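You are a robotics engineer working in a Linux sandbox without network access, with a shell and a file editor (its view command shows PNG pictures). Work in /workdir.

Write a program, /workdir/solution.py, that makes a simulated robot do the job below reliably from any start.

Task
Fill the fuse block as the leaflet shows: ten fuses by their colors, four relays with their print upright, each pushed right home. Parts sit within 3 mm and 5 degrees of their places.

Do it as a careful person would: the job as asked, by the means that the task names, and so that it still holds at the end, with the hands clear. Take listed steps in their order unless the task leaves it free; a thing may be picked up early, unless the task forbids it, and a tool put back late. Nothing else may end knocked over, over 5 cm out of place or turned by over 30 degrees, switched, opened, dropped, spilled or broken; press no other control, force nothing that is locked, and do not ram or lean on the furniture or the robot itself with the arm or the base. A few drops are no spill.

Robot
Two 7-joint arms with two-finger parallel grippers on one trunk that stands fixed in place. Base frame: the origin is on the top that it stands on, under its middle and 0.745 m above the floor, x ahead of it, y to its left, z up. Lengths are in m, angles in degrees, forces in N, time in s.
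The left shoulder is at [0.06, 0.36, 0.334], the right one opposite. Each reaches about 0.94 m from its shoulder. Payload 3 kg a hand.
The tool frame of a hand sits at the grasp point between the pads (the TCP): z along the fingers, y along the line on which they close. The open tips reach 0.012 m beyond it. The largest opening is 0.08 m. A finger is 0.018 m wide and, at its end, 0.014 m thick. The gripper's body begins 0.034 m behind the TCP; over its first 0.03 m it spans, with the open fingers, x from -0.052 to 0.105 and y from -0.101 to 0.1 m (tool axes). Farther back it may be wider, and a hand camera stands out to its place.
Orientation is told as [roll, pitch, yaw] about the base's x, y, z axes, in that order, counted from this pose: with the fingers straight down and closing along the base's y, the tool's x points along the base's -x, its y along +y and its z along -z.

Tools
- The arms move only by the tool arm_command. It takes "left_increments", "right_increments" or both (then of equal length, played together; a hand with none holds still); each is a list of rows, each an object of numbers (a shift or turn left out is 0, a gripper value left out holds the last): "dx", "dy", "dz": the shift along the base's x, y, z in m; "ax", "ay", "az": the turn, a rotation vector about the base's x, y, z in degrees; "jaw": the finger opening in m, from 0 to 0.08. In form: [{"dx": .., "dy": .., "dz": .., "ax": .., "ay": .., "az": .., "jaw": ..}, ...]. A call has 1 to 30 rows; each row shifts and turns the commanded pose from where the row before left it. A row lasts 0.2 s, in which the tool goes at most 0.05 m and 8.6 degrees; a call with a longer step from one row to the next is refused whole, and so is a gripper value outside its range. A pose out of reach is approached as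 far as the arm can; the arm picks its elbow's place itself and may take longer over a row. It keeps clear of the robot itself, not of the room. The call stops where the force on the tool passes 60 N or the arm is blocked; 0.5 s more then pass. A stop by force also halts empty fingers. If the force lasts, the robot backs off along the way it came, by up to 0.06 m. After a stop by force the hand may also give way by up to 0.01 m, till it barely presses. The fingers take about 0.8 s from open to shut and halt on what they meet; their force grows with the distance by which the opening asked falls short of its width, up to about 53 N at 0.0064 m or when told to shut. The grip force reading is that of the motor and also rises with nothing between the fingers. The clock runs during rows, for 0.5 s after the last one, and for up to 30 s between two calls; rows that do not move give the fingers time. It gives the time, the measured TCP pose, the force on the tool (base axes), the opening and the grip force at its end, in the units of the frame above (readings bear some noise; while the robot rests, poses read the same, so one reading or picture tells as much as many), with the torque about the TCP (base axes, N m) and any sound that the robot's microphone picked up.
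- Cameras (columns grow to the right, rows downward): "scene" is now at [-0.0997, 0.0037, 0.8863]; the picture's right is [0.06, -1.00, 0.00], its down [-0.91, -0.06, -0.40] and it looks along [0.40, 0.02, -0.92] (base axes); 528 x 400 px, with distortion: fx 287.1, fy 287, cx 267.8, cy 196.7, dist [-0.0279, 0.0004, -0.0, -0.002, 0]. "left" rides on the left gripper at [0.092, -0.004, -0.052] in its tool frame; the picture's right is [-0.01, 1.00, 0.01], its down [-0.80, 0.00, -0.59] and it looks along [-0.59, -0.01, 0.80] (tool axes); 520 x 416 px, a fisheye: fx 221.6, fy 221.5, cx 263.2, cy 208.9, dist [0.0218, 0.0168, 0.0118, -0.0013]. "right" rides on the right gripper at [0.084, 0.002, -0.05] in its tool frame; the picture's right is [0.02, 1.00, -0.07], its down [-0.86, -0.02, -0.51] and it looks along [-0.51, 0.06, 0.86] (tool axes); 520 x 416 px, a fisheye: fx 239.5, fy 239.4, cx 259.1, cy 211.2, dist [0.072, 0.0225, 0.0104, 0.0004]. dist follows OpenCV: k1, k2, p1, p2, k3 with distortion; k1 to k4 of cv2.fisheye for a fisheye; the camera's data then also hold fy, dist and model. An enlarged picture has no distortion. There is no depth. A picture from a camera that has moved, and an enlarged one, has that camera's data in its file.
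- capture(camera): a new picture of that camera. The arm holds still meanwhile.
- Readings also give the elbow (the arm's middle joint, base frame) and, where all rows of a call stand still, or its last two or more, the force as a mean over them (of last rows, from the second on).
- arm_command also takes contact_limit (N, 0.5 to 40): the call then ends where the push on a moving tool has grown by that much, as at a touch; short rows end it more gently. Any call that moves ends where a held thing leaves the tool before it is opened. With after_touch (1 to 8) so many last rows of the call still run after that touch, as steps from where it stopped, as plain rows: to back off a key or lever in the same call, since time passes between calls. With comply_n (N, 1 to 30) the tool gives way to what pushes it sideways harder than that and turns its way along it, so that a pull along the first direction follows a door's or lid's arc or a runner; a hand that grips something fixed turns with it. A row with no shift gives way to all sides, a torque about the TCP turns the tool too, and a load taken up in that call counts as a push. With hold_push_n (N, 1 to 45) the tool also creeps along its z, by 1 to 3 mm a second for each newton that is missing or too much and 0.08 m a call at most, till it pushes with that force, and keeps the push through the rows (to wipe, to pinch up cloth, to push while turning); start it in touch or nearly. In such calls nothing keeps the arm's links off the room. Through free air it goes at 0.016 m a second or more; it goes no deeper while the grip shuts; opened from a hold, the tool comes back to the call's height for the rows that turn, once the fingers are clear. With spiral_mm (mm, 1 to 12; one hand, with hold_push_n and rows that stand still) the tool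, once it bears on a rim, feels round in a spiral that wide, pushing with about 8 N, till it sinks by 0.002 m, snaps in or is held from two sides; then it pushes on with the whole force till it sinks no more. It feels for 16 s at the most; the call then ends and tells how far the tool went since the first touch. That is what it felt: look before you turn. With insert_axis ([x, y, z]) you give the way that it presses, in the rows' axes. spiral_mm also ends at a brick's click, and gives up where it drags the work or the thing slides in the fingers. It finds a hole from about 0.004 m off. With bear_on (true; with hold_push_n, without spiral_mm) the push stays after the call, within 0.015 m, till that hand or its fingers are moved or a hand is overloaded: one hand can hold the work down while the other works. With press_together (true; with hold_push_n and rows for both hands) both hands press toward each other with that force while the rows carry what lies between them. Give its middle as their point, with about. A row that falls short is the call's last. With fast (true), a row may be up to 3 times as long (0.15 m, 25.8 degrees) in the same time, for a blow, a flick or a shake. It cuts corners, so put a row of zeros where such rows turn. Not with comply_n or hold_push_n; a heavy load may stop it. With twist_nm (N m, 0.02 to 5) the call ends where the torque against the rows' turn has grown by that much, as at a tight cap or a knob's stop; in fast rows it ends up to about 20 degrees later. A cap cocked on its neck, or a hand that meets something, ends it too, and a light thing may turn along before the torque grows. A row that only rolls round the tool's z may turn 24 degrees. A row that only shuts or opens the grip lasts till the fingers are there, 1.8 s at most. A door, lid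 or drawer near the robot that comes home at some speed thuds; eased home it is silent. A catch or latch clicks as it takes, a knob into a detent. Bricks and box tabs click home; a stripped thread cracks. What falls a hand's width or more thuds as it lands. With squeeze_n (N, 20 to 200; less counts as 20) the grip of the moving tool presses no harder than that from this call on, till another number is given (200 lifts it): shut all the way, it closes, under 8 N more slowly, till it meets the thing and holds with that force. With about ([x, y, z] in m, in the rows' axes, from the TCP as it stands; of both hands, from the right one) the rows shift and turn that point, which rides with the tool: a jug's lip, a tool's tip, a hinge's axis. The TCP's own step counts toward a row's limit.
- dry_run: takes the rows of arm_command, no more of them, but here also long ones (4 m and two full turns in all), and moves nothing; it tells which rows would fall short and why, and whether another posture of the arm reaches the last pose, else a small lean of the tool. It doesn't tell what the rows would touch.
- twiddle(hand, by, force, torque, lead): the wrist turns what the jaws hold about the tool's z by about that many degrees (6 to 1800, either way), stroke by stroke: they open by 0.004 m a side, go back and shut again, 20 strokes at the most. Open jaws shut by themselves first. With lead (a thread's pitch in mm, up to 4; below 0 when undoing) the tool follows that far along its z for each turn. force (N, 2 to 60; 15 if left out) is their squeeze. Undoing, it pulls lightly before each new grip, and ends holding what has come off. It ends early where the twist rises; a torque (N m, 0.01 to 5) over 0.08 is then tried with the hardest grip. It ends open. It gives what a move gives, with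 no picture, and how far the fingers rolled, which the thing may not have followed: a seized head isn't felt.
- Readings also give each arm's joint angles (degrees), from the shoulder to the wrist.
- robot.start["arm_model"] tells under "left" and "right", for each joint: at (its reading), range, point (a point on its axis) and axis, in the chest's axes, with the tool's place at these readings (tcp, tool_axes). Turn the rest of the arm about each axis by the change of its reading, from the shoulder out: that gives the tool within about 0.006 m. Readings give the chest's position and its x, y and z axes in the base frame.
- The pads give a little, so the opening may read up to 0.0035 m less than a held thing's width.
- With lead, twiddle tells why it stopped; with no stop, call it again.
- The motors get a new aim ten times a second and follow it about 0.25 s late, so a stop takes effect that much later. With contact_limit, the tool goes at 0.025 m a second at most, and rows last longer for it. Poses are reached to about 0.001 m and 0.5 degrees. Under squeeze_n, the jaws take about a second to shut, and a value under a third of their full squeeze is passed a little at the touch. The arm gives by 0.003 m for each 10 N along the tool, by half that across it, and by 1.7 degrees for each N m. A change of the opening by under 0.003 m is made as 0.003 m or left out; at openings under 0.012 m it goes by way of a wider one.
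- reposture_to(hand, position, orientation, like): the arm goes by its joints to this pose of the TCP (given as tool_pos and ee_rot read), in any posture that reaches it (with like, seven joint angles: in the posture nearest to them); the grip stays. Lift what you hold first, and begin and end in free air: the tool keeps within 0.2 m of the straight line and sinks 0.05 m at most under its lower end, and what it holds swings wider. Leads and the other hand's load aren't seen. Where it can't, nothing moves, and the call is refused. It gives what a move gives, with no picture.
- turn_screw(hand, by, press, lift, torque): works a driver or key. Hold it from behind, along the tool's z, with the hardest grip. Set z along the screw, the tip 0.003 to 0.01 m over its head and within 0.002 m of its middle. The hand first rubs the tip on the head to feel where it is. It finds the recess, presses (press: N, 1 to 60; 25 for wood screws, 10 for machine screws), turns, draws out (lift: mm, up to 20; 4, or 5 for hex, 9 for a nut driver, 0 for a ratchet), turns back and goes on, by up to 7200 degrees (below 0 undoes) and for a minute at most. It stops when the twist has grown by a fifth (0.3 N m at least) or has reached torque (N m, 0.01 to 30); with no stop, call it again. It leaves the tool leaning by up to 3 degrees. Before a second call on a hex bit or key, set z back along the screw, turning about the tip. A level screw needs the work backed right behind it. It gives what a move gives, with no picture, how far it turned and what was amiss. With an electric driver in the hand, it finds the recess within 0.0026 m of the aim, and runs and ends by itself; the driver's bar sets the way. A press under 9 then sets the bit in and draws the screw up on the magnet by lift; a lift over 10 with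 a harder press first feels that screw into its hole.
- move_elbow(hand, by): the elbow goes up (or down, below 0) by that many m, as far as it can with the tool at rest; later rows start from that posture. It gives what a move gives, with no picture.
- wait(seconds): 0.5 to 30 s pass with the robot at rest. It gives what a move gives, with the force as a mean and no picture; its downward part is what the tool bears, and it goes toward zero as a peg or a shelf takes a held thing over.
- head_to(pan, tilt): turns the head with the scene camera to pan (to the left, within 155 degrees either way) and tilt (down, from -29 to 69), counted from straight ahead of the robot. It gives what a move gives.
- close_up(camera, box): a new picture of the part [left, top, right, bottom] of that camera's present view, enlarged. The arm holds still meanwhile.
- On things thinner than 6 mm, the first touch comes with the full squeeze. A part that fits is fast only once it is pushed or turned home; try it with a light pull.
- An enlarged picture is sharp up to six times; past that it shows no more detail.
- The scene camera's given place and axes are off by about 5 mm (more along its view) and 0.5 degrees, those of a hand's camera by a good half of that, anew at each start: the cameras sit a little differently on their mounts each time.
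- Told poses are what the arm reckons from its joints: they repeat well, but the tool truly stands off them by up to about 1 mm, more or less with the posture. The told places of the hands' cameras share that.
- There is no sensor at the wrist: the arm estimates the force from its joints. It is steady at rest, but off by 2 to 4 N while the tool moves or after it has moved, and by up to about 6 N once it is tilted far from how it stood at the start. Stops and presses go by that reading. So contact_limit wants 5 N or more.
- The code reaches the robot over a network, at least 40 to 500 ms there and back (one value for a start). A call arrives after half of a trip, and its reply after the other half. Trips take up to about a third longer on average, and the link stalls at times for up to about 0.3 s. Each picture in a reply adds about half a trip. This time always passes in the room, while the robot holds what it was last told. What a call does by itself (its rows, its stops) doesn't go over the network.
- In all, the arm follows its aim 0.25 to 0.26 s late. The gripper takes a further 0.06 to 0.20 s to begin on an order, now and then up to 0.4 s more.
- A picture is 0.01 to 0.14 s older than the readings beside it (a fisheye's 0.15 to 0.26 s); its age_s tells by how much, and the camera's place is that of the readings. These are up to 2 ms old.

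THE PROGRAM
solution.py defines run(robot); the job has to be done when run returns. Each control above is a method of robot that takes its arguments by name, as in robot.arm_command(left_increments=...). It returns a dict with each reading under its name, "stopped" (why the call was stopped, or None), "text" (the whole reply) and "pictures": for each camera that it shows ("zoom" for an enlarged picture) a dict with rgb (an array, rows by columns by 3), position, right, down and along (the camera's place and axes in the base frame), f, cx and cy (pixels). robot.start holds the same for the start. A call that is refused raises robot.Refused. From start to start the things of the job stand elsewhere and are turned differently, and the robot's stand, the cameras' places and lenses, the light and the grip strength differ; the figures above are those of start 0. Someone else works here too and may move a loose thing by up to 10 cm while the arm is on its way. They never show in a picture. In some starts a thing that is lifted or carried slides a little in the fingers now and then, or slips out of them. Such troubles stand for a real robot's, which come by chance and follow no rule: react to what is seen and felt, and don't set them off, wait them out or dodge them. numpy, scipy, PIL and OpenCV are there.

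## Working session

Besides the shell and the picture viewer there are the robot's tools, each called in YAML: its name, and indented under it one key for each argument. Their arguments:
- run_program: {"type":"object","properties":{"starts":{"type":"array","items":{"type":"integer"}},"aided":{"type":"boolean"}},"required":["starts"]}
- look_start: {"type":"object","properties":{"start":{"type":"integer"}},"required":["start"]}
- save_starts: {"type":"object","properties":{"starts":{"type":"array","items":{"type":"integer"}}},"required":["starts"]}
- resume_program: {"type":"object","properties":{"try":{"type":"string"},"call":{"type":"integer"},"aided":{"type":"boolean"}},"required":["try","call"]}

Start 0 reads:
time_s: 0.0
left_tool_pos: [0.4818, 0.2947, 0.3125]
left_ee_rot: [0.0, 0.0, 0.1]
left_ft_force: [0.0, 0.0, 0.0]
left_wrist_torque: [0.0, 0.0, 0.0]
left_opening: 0.08
left_finger_force: 0.0
left_joint angles: [2.8, -19.7, 5.8, 142.6, 2.3, 57.0, 7.0]
left_elbow: [0.03, 0.3529, 0.659]
right_tool_pos: [0.6769, -0.0767, 0.3497]
right_ee_rot: [0.0, 0.0, 0.0]
right_ft_force: [0.0, 0.0, 0.0]
right_wrist_torque: [0.0, 0.0, 0.0]
right_opening: 0.08
right_finger_force: 0.1
right_joint angles: [21.2, 23.1, 4.3, 84.3, -1.8, 72.7, 25.7]
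right_elbow: [0.2439, -0.2822, 0.592]
chest position: [-0.0001, 0.0002, 0.334]
chest axes: [[1.0, 0.0, 0.0], [0.0, 1.0, 0.0], [0.0, 0.0, 1.0]]
head pan, tilt: [3.5, 66.3]
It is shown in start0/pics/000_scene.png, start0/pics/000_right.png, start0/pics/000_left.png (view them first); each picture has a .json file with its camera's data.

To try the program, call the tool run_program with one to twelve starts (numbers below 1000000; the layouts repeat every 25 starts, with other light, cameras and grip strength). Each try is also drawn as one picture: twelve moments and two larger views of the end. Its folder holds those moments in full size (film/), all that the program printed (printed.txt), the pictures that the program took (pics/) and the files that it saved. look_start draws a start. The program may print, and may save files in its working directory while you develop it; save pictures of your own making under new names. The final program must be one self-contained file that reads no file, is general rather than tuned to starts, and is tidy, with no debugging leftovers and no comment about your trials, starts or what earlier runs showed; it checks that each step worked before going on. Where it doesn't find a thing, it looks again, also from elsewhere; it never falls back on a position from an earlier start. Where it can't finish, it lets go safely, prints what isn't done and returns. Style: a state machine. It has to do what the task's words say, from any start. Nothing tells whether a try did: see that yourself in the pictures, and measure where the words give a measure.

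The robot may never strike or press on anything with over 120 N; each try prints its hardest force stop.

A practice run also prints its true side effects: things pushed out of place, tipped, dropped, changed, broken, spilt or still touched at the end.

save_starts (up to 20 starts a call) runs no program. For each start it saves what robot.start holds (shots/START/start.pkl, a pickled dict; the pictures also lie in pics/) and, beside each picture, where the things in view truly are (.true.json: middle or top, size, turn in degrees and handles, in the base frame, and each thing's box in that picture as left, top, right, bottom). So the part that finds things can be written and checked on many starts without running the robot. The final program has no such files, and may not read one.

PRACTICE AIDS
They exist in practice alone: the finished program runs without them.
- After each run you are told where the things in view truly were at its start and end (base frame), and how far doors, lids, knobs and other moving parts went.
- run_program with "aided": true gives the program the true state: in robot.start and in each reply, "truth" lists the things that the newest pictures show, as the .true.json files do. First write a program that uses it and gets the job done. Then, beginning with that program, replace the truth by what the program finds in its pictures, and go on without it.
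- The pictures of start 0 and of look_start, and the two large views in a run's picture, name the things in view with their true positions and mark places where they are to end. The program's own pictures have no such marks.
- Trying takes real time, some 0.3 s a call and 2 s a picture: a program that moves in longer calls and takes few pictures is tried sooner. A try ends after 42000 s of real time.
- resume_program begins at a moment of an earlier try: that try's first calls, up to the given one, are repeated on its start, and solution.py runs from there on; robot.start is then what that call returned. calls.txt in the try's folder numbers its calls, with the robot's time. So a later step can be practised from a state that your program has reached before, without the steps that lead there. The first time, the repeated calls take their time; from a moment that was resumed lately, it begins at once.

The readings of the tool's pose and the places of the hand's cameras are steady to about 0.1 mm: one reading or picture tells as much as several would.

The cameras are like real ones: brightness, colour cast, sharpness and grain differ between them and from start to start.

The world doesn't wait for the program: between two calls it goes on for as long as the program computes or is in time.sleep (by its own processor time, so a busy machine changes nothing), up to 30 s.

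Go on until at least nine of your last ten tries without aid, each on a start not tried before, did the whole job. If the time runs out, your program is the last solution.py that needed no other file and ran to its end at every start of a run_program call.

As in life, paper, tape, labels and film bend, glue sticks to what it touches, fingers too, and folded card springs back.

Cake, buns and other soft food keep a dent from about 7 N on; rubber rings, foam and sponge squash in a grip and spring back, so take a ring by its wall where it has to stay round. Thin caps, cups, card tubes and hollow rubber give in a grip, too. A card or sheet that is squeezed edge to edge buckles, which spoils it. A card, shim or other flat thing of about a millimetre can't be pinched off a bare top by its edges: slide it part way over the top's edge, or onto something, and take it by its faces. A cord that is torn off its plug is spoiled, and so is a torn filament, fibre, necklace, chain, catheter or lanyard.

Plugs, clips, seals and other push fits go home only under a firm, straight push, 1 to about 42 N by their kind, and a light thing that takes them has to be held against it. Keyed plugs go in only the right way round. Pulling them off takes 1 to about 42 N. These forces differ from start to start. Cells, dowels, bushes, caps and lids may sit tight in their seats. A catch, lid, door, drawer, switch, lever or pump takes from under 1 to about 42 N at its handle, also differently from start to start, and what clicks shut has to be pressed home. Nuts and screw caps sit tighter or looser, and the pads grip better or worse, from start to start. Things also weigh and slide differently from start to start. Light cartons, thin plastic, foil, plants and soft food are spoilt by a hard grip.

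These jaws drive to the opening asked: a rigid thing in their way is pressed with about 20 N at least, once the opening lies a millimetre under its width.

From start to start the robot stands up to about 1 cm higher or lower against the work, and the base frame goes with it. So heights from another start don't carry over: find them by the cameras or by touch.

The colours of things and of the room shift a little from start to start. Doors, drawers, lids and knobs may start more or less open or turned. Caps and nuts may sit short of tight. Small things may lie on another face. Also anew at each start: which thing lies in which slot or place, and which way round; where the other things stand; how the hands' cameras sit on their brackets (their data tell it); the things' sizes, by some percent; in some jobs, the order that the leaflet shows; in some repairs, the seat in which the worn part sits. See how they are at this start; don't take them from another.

```bash
cd /workdir; ls -laR . | head -50; for f in start0/pics/*.json; do echo $f; cat $f; echo; done; nproc; free -g; python3 -c "import cv2, scipy, numpy; print(cv2.__version__, scipy.__version__, numpy.__version__)"; pip list 2>/dev/null
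```

```text
.:
total 16
drwxr-xr-x  4 agent agent 4096 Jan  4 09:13 .
drwxr-xr-x 22 root  root  4096 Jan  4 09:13 ..
drwxr-xr-x  2 agent agent 4096 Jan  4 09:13 pics
drwxr-xr-x  3 agent agent 4096 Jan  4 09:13 start0

./pics:
total 8
drwxr-xr-x 2 agent agent 4096 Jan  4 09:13 .
drwxr-xr-x 4 agent agent 4096 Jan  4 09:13 ..

./start0:
total 12
drwxr-xr-x 3 agent agent 4096 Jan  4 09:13 .
drwxr-xr-x 4 agent agent 4096 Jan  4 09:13 ..
drwxr-xr-x 2 agent agent 4096 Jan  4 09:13 pics

./start0/pics:
total 916
drwxr-xr-x 2 agent agent   4096 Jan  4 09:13 .
drwxr-xr-x 3 agent agent   4096 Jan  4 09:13 ..
-rw-r--r-- 1 agent agent    271 Jan  1  1970 000_left.json
-rw-r--r-- 1 agent agent 370692 Jan  1  1970 000_left.png
-rw-r--r-- 1 agent agent    272 Jan  1  1970 000_right.json
-rw-r--r-- 1 agent agent 241471 Jan  1  1970 000_right.png
-rw-r--r-- 1 agent agent    275 Jan  1  1970 000_scene.json
-rw-r--r-- 1 agent agent 302587 Jan  1  1970 000_scene.png
start0/pics/000_left.json
{"position": [0.3897, 0.2892, 0.3654], "right": [0.0052, 0.9999, -0.0104], "down": [0.8044, 0.002, 0.594], "along": [0.594, -0.0115, -0.8044], "f": 221.6, "cx": 263.2, "cy": 208.9, "fy": 221.5, "dist": [0.0218, 0.0168, 0.0118, -0.0013], "model": "fisheye", "age_s": 0.22}
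start0/pics/000_right.json
{"position": [0.5926, -0.0748, 0.3992], "right": [-0.0155, 0.9976, 0.067], "down": [0.8618, -0.0207, 0.5069], "along": [0.5071, 0.0657, -0.8594], "f": 239.5, "cx": 259.1, "cy": 211.2, "fy": 239.4, "dist": [0.072, 0.0225, 0.0104, 0.0004], "model": "fisheye", "age_s": 0.24}
start0/pics/000_scene.json
{"position": [-0.0997, 0.0037, 0.8863], "right": [0.0616, -0.9981, 0.0], "down": [-0.9142, -0.0564, -0.4014], "along": [0.4006, 0.0247, -0.9159], "f": 287.1, "cx": 267.8, "cy": 196.7, "fy": 287.0, "dist": [-0.0279, 0.0004, -0.0, -0.002, 0], "model": "radial", "age_s": 0.043}
2
               total        used        free      shared  buff/cache   available
Mem:               3           0           3           0           0           3
Swap:              0           0           0
4.12.0 1.16.1 2.3.5
```

View /workdir/start0/pics/000_scene.png

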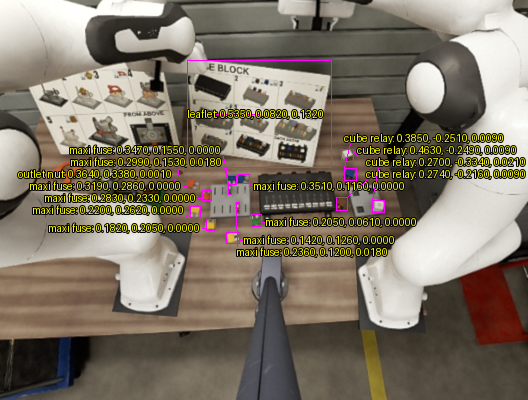

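View /workdir/start0/pics/000_right.png

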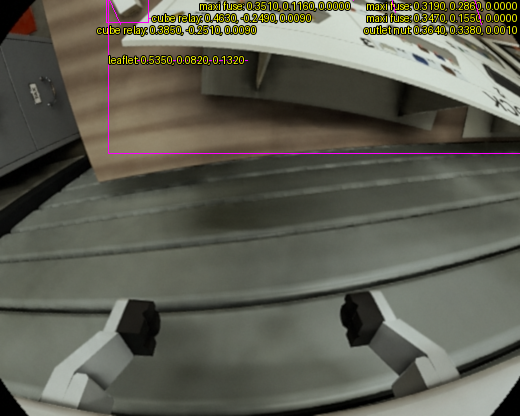

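View /workdir/start0/pics/000_left.png

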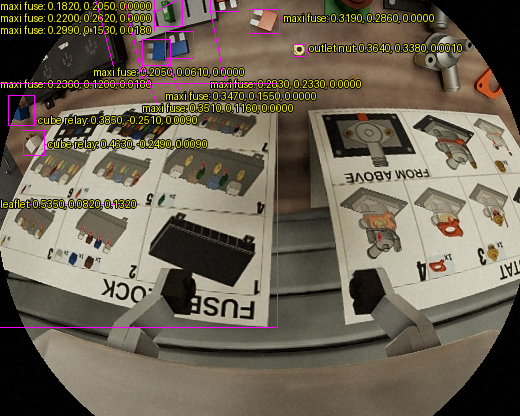

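save_starts:
  starts: [0,1,2,3,4,5,6,7,8,9,10,11,12]

```text
shots/0: start.pkl, pics/000_scene.true.json, pics/000_right.true.json, pics/000_left.true.json
shots/1: start.pkl, pics/000_scene.true.json, pics/000_right.true.json, pics/000_left.true.json
shots/2: start.pkl, pics/000_scene.true.json, pics/000_right.true.json, pics/000_left.true.json
shots/3: start.pkl, pics/000_scene.true.json, pics/000_right.true.json, pics/000_left.true.json
shots/4: start.pkl, pics/000_scene.true.json, pics/000_right.true.json, pics/000_left.true.json
shots/5: start.pkl, pics/000_scene.true.json, pics/000_right.true.json, pics/000_left.true.json
shots/6: start.pkl, pics/000_scene.true.json, pics/000_right.true.json, pics/000_left.true.json
shots/7: start.pkl, pics/000_scene.true.json, pics/000_right.true.json, pics/000_left.true.json
shots/8: start.pkl, pics/000_scene.true.json, pics/000_right.true.json, pics/000_left.true.json
shots/9: start.pkl, pics/000_scene.true.json, pics/000_right.true.json, pics/000_left.true.json
shots/10: start.pkl, pics/000_scene.true.json, pics/000_right.true.json, pics/000_left.true.json
shots/11: start.pkl, pics/000_scene.true.json, pics/000_right.true.json, pics/000_left.true.json
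shots/12: start.pkl, pics/000_scene.true.json, pics/000_right.true.json, pics/000_left.true.json
```

save_starts:
  starts: [13,14,15,16,17,18,19,20,21,22,23,24]

```text
shots/13: start.pkl, pics/000_scene.true.json, pics/000_right.true.json, pics/000_left.true.json
shots/14: start.pkl, pics/000_scene.true.json, pics/000_right.true.json, pics/000_left.true.json
shots/15: start.pkl, pics/000_scene.true.json, pics/000_right.true.json, pics/000_left.true.json
shots/16: start.pkl, pics/000_scene.true.json, pics/000_right.true.json, pics/000_left.true.json
shots/17: start.pkl, pics/000_scene.true.json, pics/000_right.true.json, pics/000_left.true.json
shots/18: start.pkl, pics/000_scene.true.json, pics/000_right.true.json, pics/000_left.true.json
shots/19: start.pkl, pics/000_scene.true.json, pics/000_right.true.json, pics/000_left.true.json
shots/20: start.pkl, pics/000_scene.true.json, pics/000_right.true.json, pics/000_left.true.json
shots/21: start.pkl, pics/000_scene.true.json, pics/000_right.true.json, pics/000_left.true.json
shots/22: start.pkl, pics/000_scene.true.json, pics/000_right.true.json, pics/000_left.true.json
shots/23: start.pkl, pics/000_scene.true.json, pics/000_right.true.json, pics/000_left.true.json
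shots/24: start.pkl, pics/000_scene.true.json, pics/000_right.true.json, pics/000_left.true.json
```

```bash
cd /workdir; ls shots/0 shots/0/pics; cat shots/0/pics/000_scene.true.json; python3 -c "
import pickle
s=pickle.load(open('shots/0/start.pkl','rb'))
for k,v in s.items():
    if k=='pictures':
        for c,p in v.items(): print(c,{a:(b if a!='rgb' else b.shape) for a,b in p.items()})
    else: print(repr(k),v)
"
```

```text
shots/0:
pics
start.pkl

shots/0/pics:
000_left.json
000_left.png
000_left.true.json
000_right.json
000_right.png
000_right.true.json
000_scene.json
000_scene.png
000_scene.true.json
{"time_s": 0.0, "things": [{"name": "maxi fuse", "centre": [0.182, 0.205, 0.0], "size": [0.029, 0.009, 0.034], "yaw": 93.0, "tilt": 90, "foot_top_z": [-0.005, 0.004], "box": [206, 219, 215, 230]}, {"name": "maxi fuse", "centre": [0.22, 0.262, 0.0], "size": [0.029, 0.009, 0.034], "yaw": 90.0, "tilt": 90, "foot_top_z": [-0.005, 0.004], "box": [190, 206, 200, 217]}, {"name": "maxi fuse", "centre": [0.142, 0.126, 0.0], "size": [0.029, 0.009, 0.034], "yaw": -161.0, "tilt": 90, "foot_top_z": [-0.005, 0.004], "box": [226, 232, 239, 243]}, {"name": "maxi fuse", "centre": [0.299, 0.153, 0.018], "size": [0.029, 0.009, 0.034], "yaw": 7.0, "tilt": 0, "foot_top_z": [0.001, 0.035], "box": [228, 184, 231, 194]}, {"name": "maxi fuse", "centre": [0.205, 0.061, 0.0], "size": [0.029, 0.009, 0.034], "yaw": -72.0, "tilt": 90, "foot_top_z": [-0.005, 0.004], "box": [251, 214, 261, 226]}, {"name": "maxi fuse", "centre": [0.283, 0.233, 0.0], "size": [0.029, 0.009, 0.034], "yaw": -81.0, "tilt": 90, "foot_top_z": [-0.005, 0.004], "box": [202, 190, 211, 200]}, {"name": "maxi fuse", "centre": [0.319, 0.286, 0.0], "size": [0.029, 0.009, 0.034], "yaw": 160.0, "tilt": 90, "foot_top_z": [-0.005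, 0.004], "box": [187, 179, 199, 189]}, {"name": "maxi fuse", "centre": [0.236, 0.12, 0.018], "size": [0.029, 0.009, 0.034], "yaw": -168.0, "tilt": 0, "foot_top_z": [0.001, 0.035], "box": [236, 202, 239, 213]}, {"name": "maxi fuse", "centre": [0.347, 0.155, 0.0], "size": [0.029, 0.009, 0.034], "yaw": 96.0, "tilt": 90, "foot_top_z": [-0.005, 0.004], "box": [227, 175, 236, 184]}, {"name": "maxi fuse", "centre": [0.351, 0.116, 0.0], "size": [0.029, 0.009, 0.034], "yaw": 168.0, "tilt": 90, "foot_top_z": [-0.005, 0.004], "box": [237, 174, 249, 183]}, {"name": "cube relay", "centre": [0.274, -0.216, 0.009], "size": [0.028, 0.028, 0.037], "yaw": 150.0, "tilt": 90, "foot_top_z": [-0.005, 0.023], "box": [336, 197, 347, 210]}, {"name": "cube relay", "centre": [0.27, -0.334, 0.021], "size": [0.028, 0.028, 0.037], "yaw": 81.0, "tilt": 0, "foot_top_z": [0.002, 0.04], "box": [372, 200, 384, 212]}, {"name": "cube relay", "centre": [0.463, -0.249, 0.009], "size": [0.028, 0.028, 0.037], "yaw": -156.0, "tilt": 90, "foot_top_z": [-0.005, 0.023], "box": [341, 149, 353, 161]}, {"name": "cube relay", "centre": [0.385, -0.251, 0.009], "size": [0.028, 0.028, 0.037], "yaw": 160.0, "tilt": 90, "foot_top_z": [-0.005, 0.023], "box": [344, 168, 356, 180]}, {"name": "leaflet", "centre": [0.535, 0.082, 0.132], "size": [0.434, 0.199, 0.274], "yaw": -95.0, "tilt": 0, "foot_top_z": [-0.005, 0.269], "box": [187, 60, 331, 167]}, {"name": "outlet nut", "centre": [0.364, 0.338, 0.001], "size": [0.017, 0.017, 0.011], "yaw": -105.0, "tilt": 0, "foot_top_z": [-0.005, 0.007], "box": [178, 169, 183, 175]}]}'stopped' None
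'text' time_s: 0.0
left_tool_pos: [0.4818, 0.2947, 0.3125]
left_ee_rot: [0.0, 0.0, 0.1]
left_ft_force: [0.0, 0.0, 0.0]
left_wrist_torque: [0.0, 0.0, 0.0]
left_opening: 0.08
left_finger_force: 0.0
left_joint angles: [2.8, -19.7, 5.8, 142.6, 2.3, 57.0, 7.0]
left_elbow: [0.03, 0.3529, 0.659]
right_tool_pos: [0.6769, -0.0767, 0.3497]
right_ee_rot: [0.0, 0.0, 0.0]
right_ft_force: [0.0, 0.0, 0.0]
right_wrist_torque: [0.0, 0.0, 0.0]
right_opening: 0.08
right_finger_force: 0.1
right_joint angles: [21.2, 23.1, 4.3, 84.3, -1.8, 72.7, 25.7]
right_elbow: [0.2439, -0.2822, 0.592]
chest position: [-0.0001, 0.0002, 0.334]
chest axes: [[1.0, 0.0, 0.0], [0.0, 1.0, 0.0], [0.0, 0.0, 1.0]]
head pan, tilt: [3.5, 66.3]
'time_s' 0.0
'left_tool_pos' [0.4818, 0.2947, 0.3125]
'left_ee_rot' [0.0, 0.0, 0.1]
'left_ft_force' [0.0, 0.0, 0.0]
'left_wrist_torque' [0.0, 0.0, 0.0]
'left_opening' 0.08
'left_finger_force' 0.0
'left_joint angles' [2.8, -19.7, 5.8, 142.6, 2.3, 57.0, 7.0]
'left_elbow' [0.03, 0.3529, 0.659]
'right_tool_pos' [0.6769, -0.0767, 0.3497]
'right_ee_rot' [0.0, 0.0, 0.0]
'right_ft_force' [0.0, 0.0, 0.0]
'right_wrist_torque' [0.0, 0.0, 0.0]
'right_opening' 0.08
'right_finger_force' 0.1
'right_joint angles' [21.2, 23.1, 4.3, 84.3, -1.8, 72.7, 25.7]
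'right_elbow' [0.2439, -0.2822, 0.592]
'chest position' [-0.0001, 0.0002, 0.334]
'chest axes' [[1.0, 0.0, 0.0], [0.0, 1.0, 0.0], [0.0, 0.0, 1.0]]
'head pan, tilt' [3.5, 66.3]
scene {'position': array([-0.0997,  0.0037,  0.8863]), 'right': array([ 0.0616, -0.9981,  0.    ]), 'down': array([-0.9142, -0.0564, -0.4014]), 'along': array([ 0.4006,  0.0247, -0.9159]), 'f': 287.1, 'cx': 267.8, 'cy': 196.7, 'fy': 287.0, 'dist': array([-0.0279,  0.0004, -0.    , -0.002 ,  0.    ]), 'model': 'radial', 'age_s': 0.043, 'rgb': (400, 528, 3)}
right {'position': array([ 0.5926, -0.0748,  0.3992]), 'right': array([-0.0155,  0.9976,  0.067 ]), 'down': array([ 0.8618, -0.0207,  0.5069]), 'along': array([ 0.5071,  0.0657, -0.8594]), 'f': 239.5, 'cx': 259.1, 'cy': 211.2, 'fy': 239.4, 'dist': array([0.072 , 0.0225, 0.0104, 0.0004]), 'model': 'fisheye', 'age_s': 0.24, 'rgb': (416, 520, 3)}
left {'position': array([0.3897, 0.2892, 0.3654]), 'right': array([ 0.0052,  0.9999, -0.0104]), 'down': array([0.8044, 0.002 , 0.594 ]), 'along': array([ 0.594 , -0.0115, -0.8044]), 'f': 221.6, 'cx': 263.2, 'cy': 208.9, 'fy': 221.5, 'dist': array([ 0.0218,  0.0168,  0.0118, -0.0013]), 'model': 'fisheye', 'age_s': 0.22, 'rgb': (416, 520, 3)}
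'arm_model' {'left': {'at': [2.82, -19.72, 5.75, 142.58, 2.34, 57.04, 7.04], 'range': [[-164.0, 164.0], [-99.0, 99.0], [-164.0, 164.0], [6.0, 174.0], [-164.0, 164.0], [-33.0, 179.0], [-209.0, 119.0]], 'point': [[0.06, 0.36, 0.0], [0.06, 0.36, 0.0], [-0.0465, 0.3652, 0.2975], [0.0303, 0.3532, 0.3252], [0.3943, 0.3053, 0.1856], [0.3943, 0.3053, 0.1856], [0.4817, 0.2945, 0.0787]], 'axis': [[0.0, 0.0, -1.0], [0.0492, 0.9988, 0.0], [0.3369, -0.0166, -0.9414], [0.1432, 0.9891, 0.0338], [-0.8331, 0.102, 0.5437], [0.1213, 0.9926, -0.0004], [-0.0004, 0.0005, 1.0]], 'slides': [False, False, False, False, False, False, False], 'tcp': [0.4817, 0.2945, -0.0213], 'tool_axes': [[-1.0, -0.0014, -0.0004], [-0.0014, 1.0, -0.0005], [0.0004, -0.0005, -1.0]]}, 'right': {'at': [21.17, 23.12, 4.33, 84.26, -1.79, 72.67, 25.7], 'range': [[-164.0, 164.0], [-99.0, 99.0], [-164.0, 164.0], [6.0, 174.0], [-164.0, 164.0], [-33.0, 179.0], [-209.0, 119.0]], 'point': [[0.06, -0.36, 0.0], [0.06, -0.36, 0.0], [0.1757, -0.3152, 0.2907], [0.244, -0.2821, 0.2583], [0.5976, -0.1148, 0.2228], [0.5976, -0.1148, 0.2228], [0.6769, -0.0767, 0.1158]], 'axis': [[0.0, 0.0, 1.0], [-0.3611, 0.9325, 0.0], [0.3662, 0.1418, 0.9197], [-0.4249, 0.9048, 0.0297], [0.8603, 0.4138, -0.2977], [-0.4334, 0.9012, -0.0001], [0.0002, 0.0, -1.0]], 'slides': [False, False, False, False, False, False, False], 'tcp': [0.677, -0.0767, 0.0158], 'tool_axes': [[-1.0, 0.0002, -0.0002], [0.0002, 1.0, 0.0], [0.0002, 0.0, -1.0]]}}
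```

```bash
cd /workdir; mkdir -p dev; cat > dev/mont.py <<'E'
import pickle,cv2,numpy as np,json
ims=[]
for i in range(25):
    s=pickle.load(open(f'shots/{i}/start.pkl','rb'))
    im=s['pictures']['scene']['rgb'][:,:,::-1].copy()
    cv2.putText(im,str(i),(5,390),0,1,(0,255,255),2)
    ims.append(im)
    print(i,s['left_tool_pos'],s['left_ee_rot'],s['right_tool_pos'],s['right_ee_rot'],s['head pan, tilt'],s['pictures']['scene']['position'],im.shape, s['pictures']['left']['rgb'].shape,s['pictures']['left']['f'],s['pictures']['right']['f'],s['pictures']['scene']['f'])
for k in range(3):
    sub=ims[k*9:k*9+9]
    while len(sub)<9: sub.append(np.zeros_like(ims[0]))
    cv2.imwrite(f'dev/m{k}.png',np.vstack([np.hstack(sub[r*3:r*3+3]) for r in range(3)]))
E
python3 dev/mont.py
```

```text
0 [0.4818, 0.2947, 0.3125] [0.0, 0.0, 0.1] [0.6769, -0.0767, 0.3497] [0.0, 0.0, 0.0] [3.5, 66.3] [-0.0997  0.0037  0.8863] (400, 528, 3) (416, 520, 3) 221.6 239.5 287.1Traceback (most recent call last):
  File "/workdir/dev/mont.py", line 8, in <module>
    print(i,s['left_tool_pos'],s['left_ee_rot'],s['right_tool_pos'],s['right_ee_rot'],s['head pan, tilt'],s['pictures']['scene']['position'],im.shape, s['pictures']['left']['rgb'].shape,s['pictures']['left']['f'],s['pictures']['right']['f'],s['pictures']['scene']['f'])
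                                                                                      ~^^^^^^^^^^^^^^^^^^
KeyError: 'head pan, tilt'
```

View /workdir/dev/m0.png

```text
The path /workdir/dev/m0.png does not exist. Please provide a valid path.
```

```bash
cd /workdir; sed -i "s/s\['head pan, tilt'\]/s.get('head pan, tilt')/" dev/mont.py; python3 dev/mont.py;  python3 -c "
import pickle
s=pickle.load(open('shots/1/start.pkl','rb'))
print(s['text']); print(s.keys())"
```

```text
0 [0.4818, 0.2947, 0.3125] [0.0, 0.0, 0.1] [0.6769, -0.0767, 0.3497] [0.0, 0.0, 0.0] [3.5, 66.3] [-0.0997  0.0037  0.8863] (400, 528, 3) (416, 520, 3) 221.6 239.5 287.1
1 [0.5569, -0.0365, 0.3477] [0.0, 0.0, 0.1] [0.3279, -0.4808, 0.3097] [0.0, 0.0, 0.1] None [-0.0363  0.1324  0.8598] (400, 528, 3) (416, 520, 3) 217.6 201.8 549.8
2 [0.5519, -0.0297, 0.3457] [0.0, 0.0, 0.2] [0.0693, -0.7798, 0.2679] [0.0, 0.0, 0.1] None [-0.1827  0.1686  0.7959] (400, 528, 3) (416, 520, 3) 225.9 237.0 538.9
3 [0.5373, 0.0879, 0.3339] [0.0, 0.0, 0.0] [0.5033, -0.2456, 0.296] [0.0, 0.0, 0.0] None [-0.3603  0.284   0.7258] (400, 528, 3) (416, 520, 3) 251.4 245.4 549.8
4 [0.5529, 0.3469, 0.3498] [0.1, -0.1, 0.0] [0.4858, -0.1817, 0.2826] [0.0, -0.1, -0.1] None [-0.0512 -0.2254  1.0667] (400, 528, 3) (416, 520, 3) 215.9 209.0 430.9
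5 [0.5935, 0.299, 0.2571] [0.0, 0.0, 0.0] [0.5495, -0.0944, 0.2887] [-0.1, 0.0, 0.0] None [-0.0736 -0.0094  1.3761] (400, 528, 3) (416, 520, 3) 218.6 229.3 544.3
6 [0.5687, 0.3525, 0.3141] [0.0, 0.0, -0.1] [0.6031, -0.1529, 0.2683] [0.0, 0.0, -0.1] None [ 0.226  -0.7738  0.7485] (400, 528, 3) (416, 520, 3) 212.8 215.5 544.3
7 [0.522, 0.2834, 0.339] [0.0, 0.0, 0.0] [0.6096, -0.2327, 0.3214] [0.0, 0.0, -0.1] None [-0.0436  0.1317  1.3524] (400, 528, 3) (416, 520, 3) 204.5 213.4 533.6
8 [0.488, 0.28, 0.3302] [0.1, 0.1, 0.2] [0.6208, -0.1572, 0.2958] [0.0, 0.0, 0.1] None [ 0.0837 -0.7051  0.7634] (400, 528, 3) (416, 520, 3) 219.7 221.4 541.6
9 [0.4735, 0.2523, 0.3108] [0.0, 0.0, 0.0] [0.5265, -0.2679, 0.3117] [0.0, 0.0, 0.0] None [ 0.0944 -0.081   1.0045] (400, 528, 3) (416, 520, 3) 229.8 246.8 499.4
10 [0.6081, 0.287, 0.2589] [0.0, 0.0, 0.0] [0.54, -0.1283, 0.2443] [0.1, 0.0, 0.0] None [ 0.158  -0.7807  0.6783] (400, 528, 3) (416, 520, 3) 233.0 217.7 501.1
11 [0.6044, 0.1311, 0.2758] [0.0, 0.0, 0.0] [0.4761, -0.3789, 0.2492] [0.0, 0.0, 0.0] None [0.1379 0.5692 0.6442] (400, 528, 3) (416, 520, 3) 238.4 240.4 476.9
12 [0.5728, 0.2366, 0.2508] [0.0, 0.0, 0.0] [0.6285, -0.1935, 0.3172] [0.0, 0.0, -0.1] None [0.0454 0.6577 0.7068] (400, 528, 3) (416, 520, 3) 219.0 240.9 507.3
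13 [0.4926, 0.2536, 0.3233] [0.0, 0.1, 0.0] [0.6198, -0.135, 0.2599] [0.0, 0.0, 0.0] None [ 0.12   -0.6448  0.7825] (400, 528, 3) (416, 520, 3) 248.0 205.7 542.0
14 [0.4892, 0.2937, 0.3316] [0.0, 0.0, 0.0] [0.5944, -0.1308, 0.3117] [0.0, 0.0, 0.0] None [0.013  0.0834 1.0289] (400, 528, 3) (416, 520, 3) 248.9 211.7 415.1
15 [0.6146, 0.2546, 0.3215] [0.0, -0.1, 0.0] [0.4867, -0.2444, 0.3434] [0.0, 0.0, 0.0] None [ 0.0607 -0.7871  0.7794] (400, 528, 3) (416, 520, 3) 229.3 228.7 473.2
16 [0.5228, 0.2451, 0.2691] [0.0, 0.0, 0.0] [0.5047, -0.2052, 0.2608] [0.0, 0.1, 0.0] None [-0.1919  0.3458  0.8584] (400, 528, 3) (416, 520, 3) 227.1 224.4 534.1
17 [0.5358, 0.2508, 0.3274] [0.0, 0.0, 0.0] [0.499, -0.2538, 0.2505] [0.0, 0.0, -0.1] None [ 0.054  -0.6817  0.8582] (400, 528, 3) (416, 520, 3) 244.9 220.1 560.8
18 [0.6502, 0.1936, 0.2811] [0.0, 0.0, 0.0] [0.4588, -0.2967, 0.3459] [0.0, 0.0, -0.1] None [0.0256 0.0628 1.0638] (400, 528, 3) (416, 520, 3) 208.8 231.1 424.3
19 [0.554, 0.1435, 0.3384] [0.0, 0.0, 0.0] [0.493, -0.2463, 0.3074] [0.0, 0.0, 0.0] None [-0.2594  0.2992  0.7484] (400, 528, 3) (416, 520, 3) 230.4 212.1 483.7
20 [0.6052, 0.16, 0.3052] [0.0, 0.0, 0.0] [0.512, -0.3753, 0.2605] [0.0, 0.0, 0.0] None [-0.009  -0.8085  0.6677] (400, 528, 3) (416, 520, 3) 222.0 233.6 426.8
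21 [0.5069, 0.39, 0.2849] [0.0, 0.0, 0.0] [0.6414, -0.1653, 0.3375] [0.0, 0.0, 0.0] None [-0.1188  0.3431  0.8602] (400, 528, 3) (416, 520, 3) 237.9 207.1 406.3
22 [0.6022, -0.0482, 0.2685] [0.0, 0.0, 0.0] [0.3998, -0.5397, 0.2741] [0.0, 0.0, 0.0] None [-0.144   0.1292  0.8449] (400, 528, 3) (416, 520, 3) 249.3 220.1 544.3
23 [0.5326, 0.159, 0.2762] [0.0, 0.0, 0.1] [0.5367, -0.2412, 0.2653] [0.0, -0.1, 0.0] None [ 0.0622 -0.0842  1.0185] (400, 528, 3) (416, 520, 3) 242.1 221.6 459.2
24 [0.6609, 0.1822, 0.3191] [0.0, 0.0, 0.0] [0.5659, -0.3154, 0.3246] [0.0, 0.0, 0.0] None [ 0.0967 -0.7499  0.7395] (400, 528, 3) (416, 520, 3) 214.5 236.0 442.7
time_s: 0.0
left_tool_pos: [0.5569, -0.0365, 0.3477]
left_ee_rot: [0.0, 0.0, 0.1]
left_ft_force: [0.0, 0.0, 0.0]
left_wrist_torque: [0.0, 0.0, 0.0]
left_opening: 0.08
left_finger_force: 0.0
left_joint angles: [30.4, 14.9, 9.3, 96.7, -2.5, 68.5, 40.3]
left_elbow: [0.191, 0.268, 0.6181]
right_tool_pos: [0.3279, -0.4808, 0.3097]
right_ee_rot: [0.0, 0.0, 0.1]
right_ft_force: [0.0, 0.0, 0.0]
right_wrist_torque: [0.0, 0.0, 0.0]
right_opening: 0.08
right_finger_force: 0.2
right_joint angles: [4.4, -52.4, -27.2, 162.0, -22.9, 68.7, -4.3]
right_elbow: [-0.1421, -0.414, 0.5851]
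chest position: [0.0, 0.0001, 0.334]
chest axes: [[1.0, 0.0004, 0.0], [-0.0004, 1.0, 0.0], [0.0, 0.0, 1.0]]
dict_keys(['stopped', 'text', 'time_s', 'left_tool_pos', 'left_ee_rot', 'left_ft_force', 'left_wrist_torque', 'left_opening', 'left_finger_force', 'left_joint angles', 'left_elbow', 'right_tool_pos', 'right_ee_rot', 'right_ft_force', 'right_wrist_torque', 'right_opening', 'right_finger_force', 'right_joint angles', 'right_elbow', 'chest position', 'chest axes', 'pictures', 'arm_model'])
```

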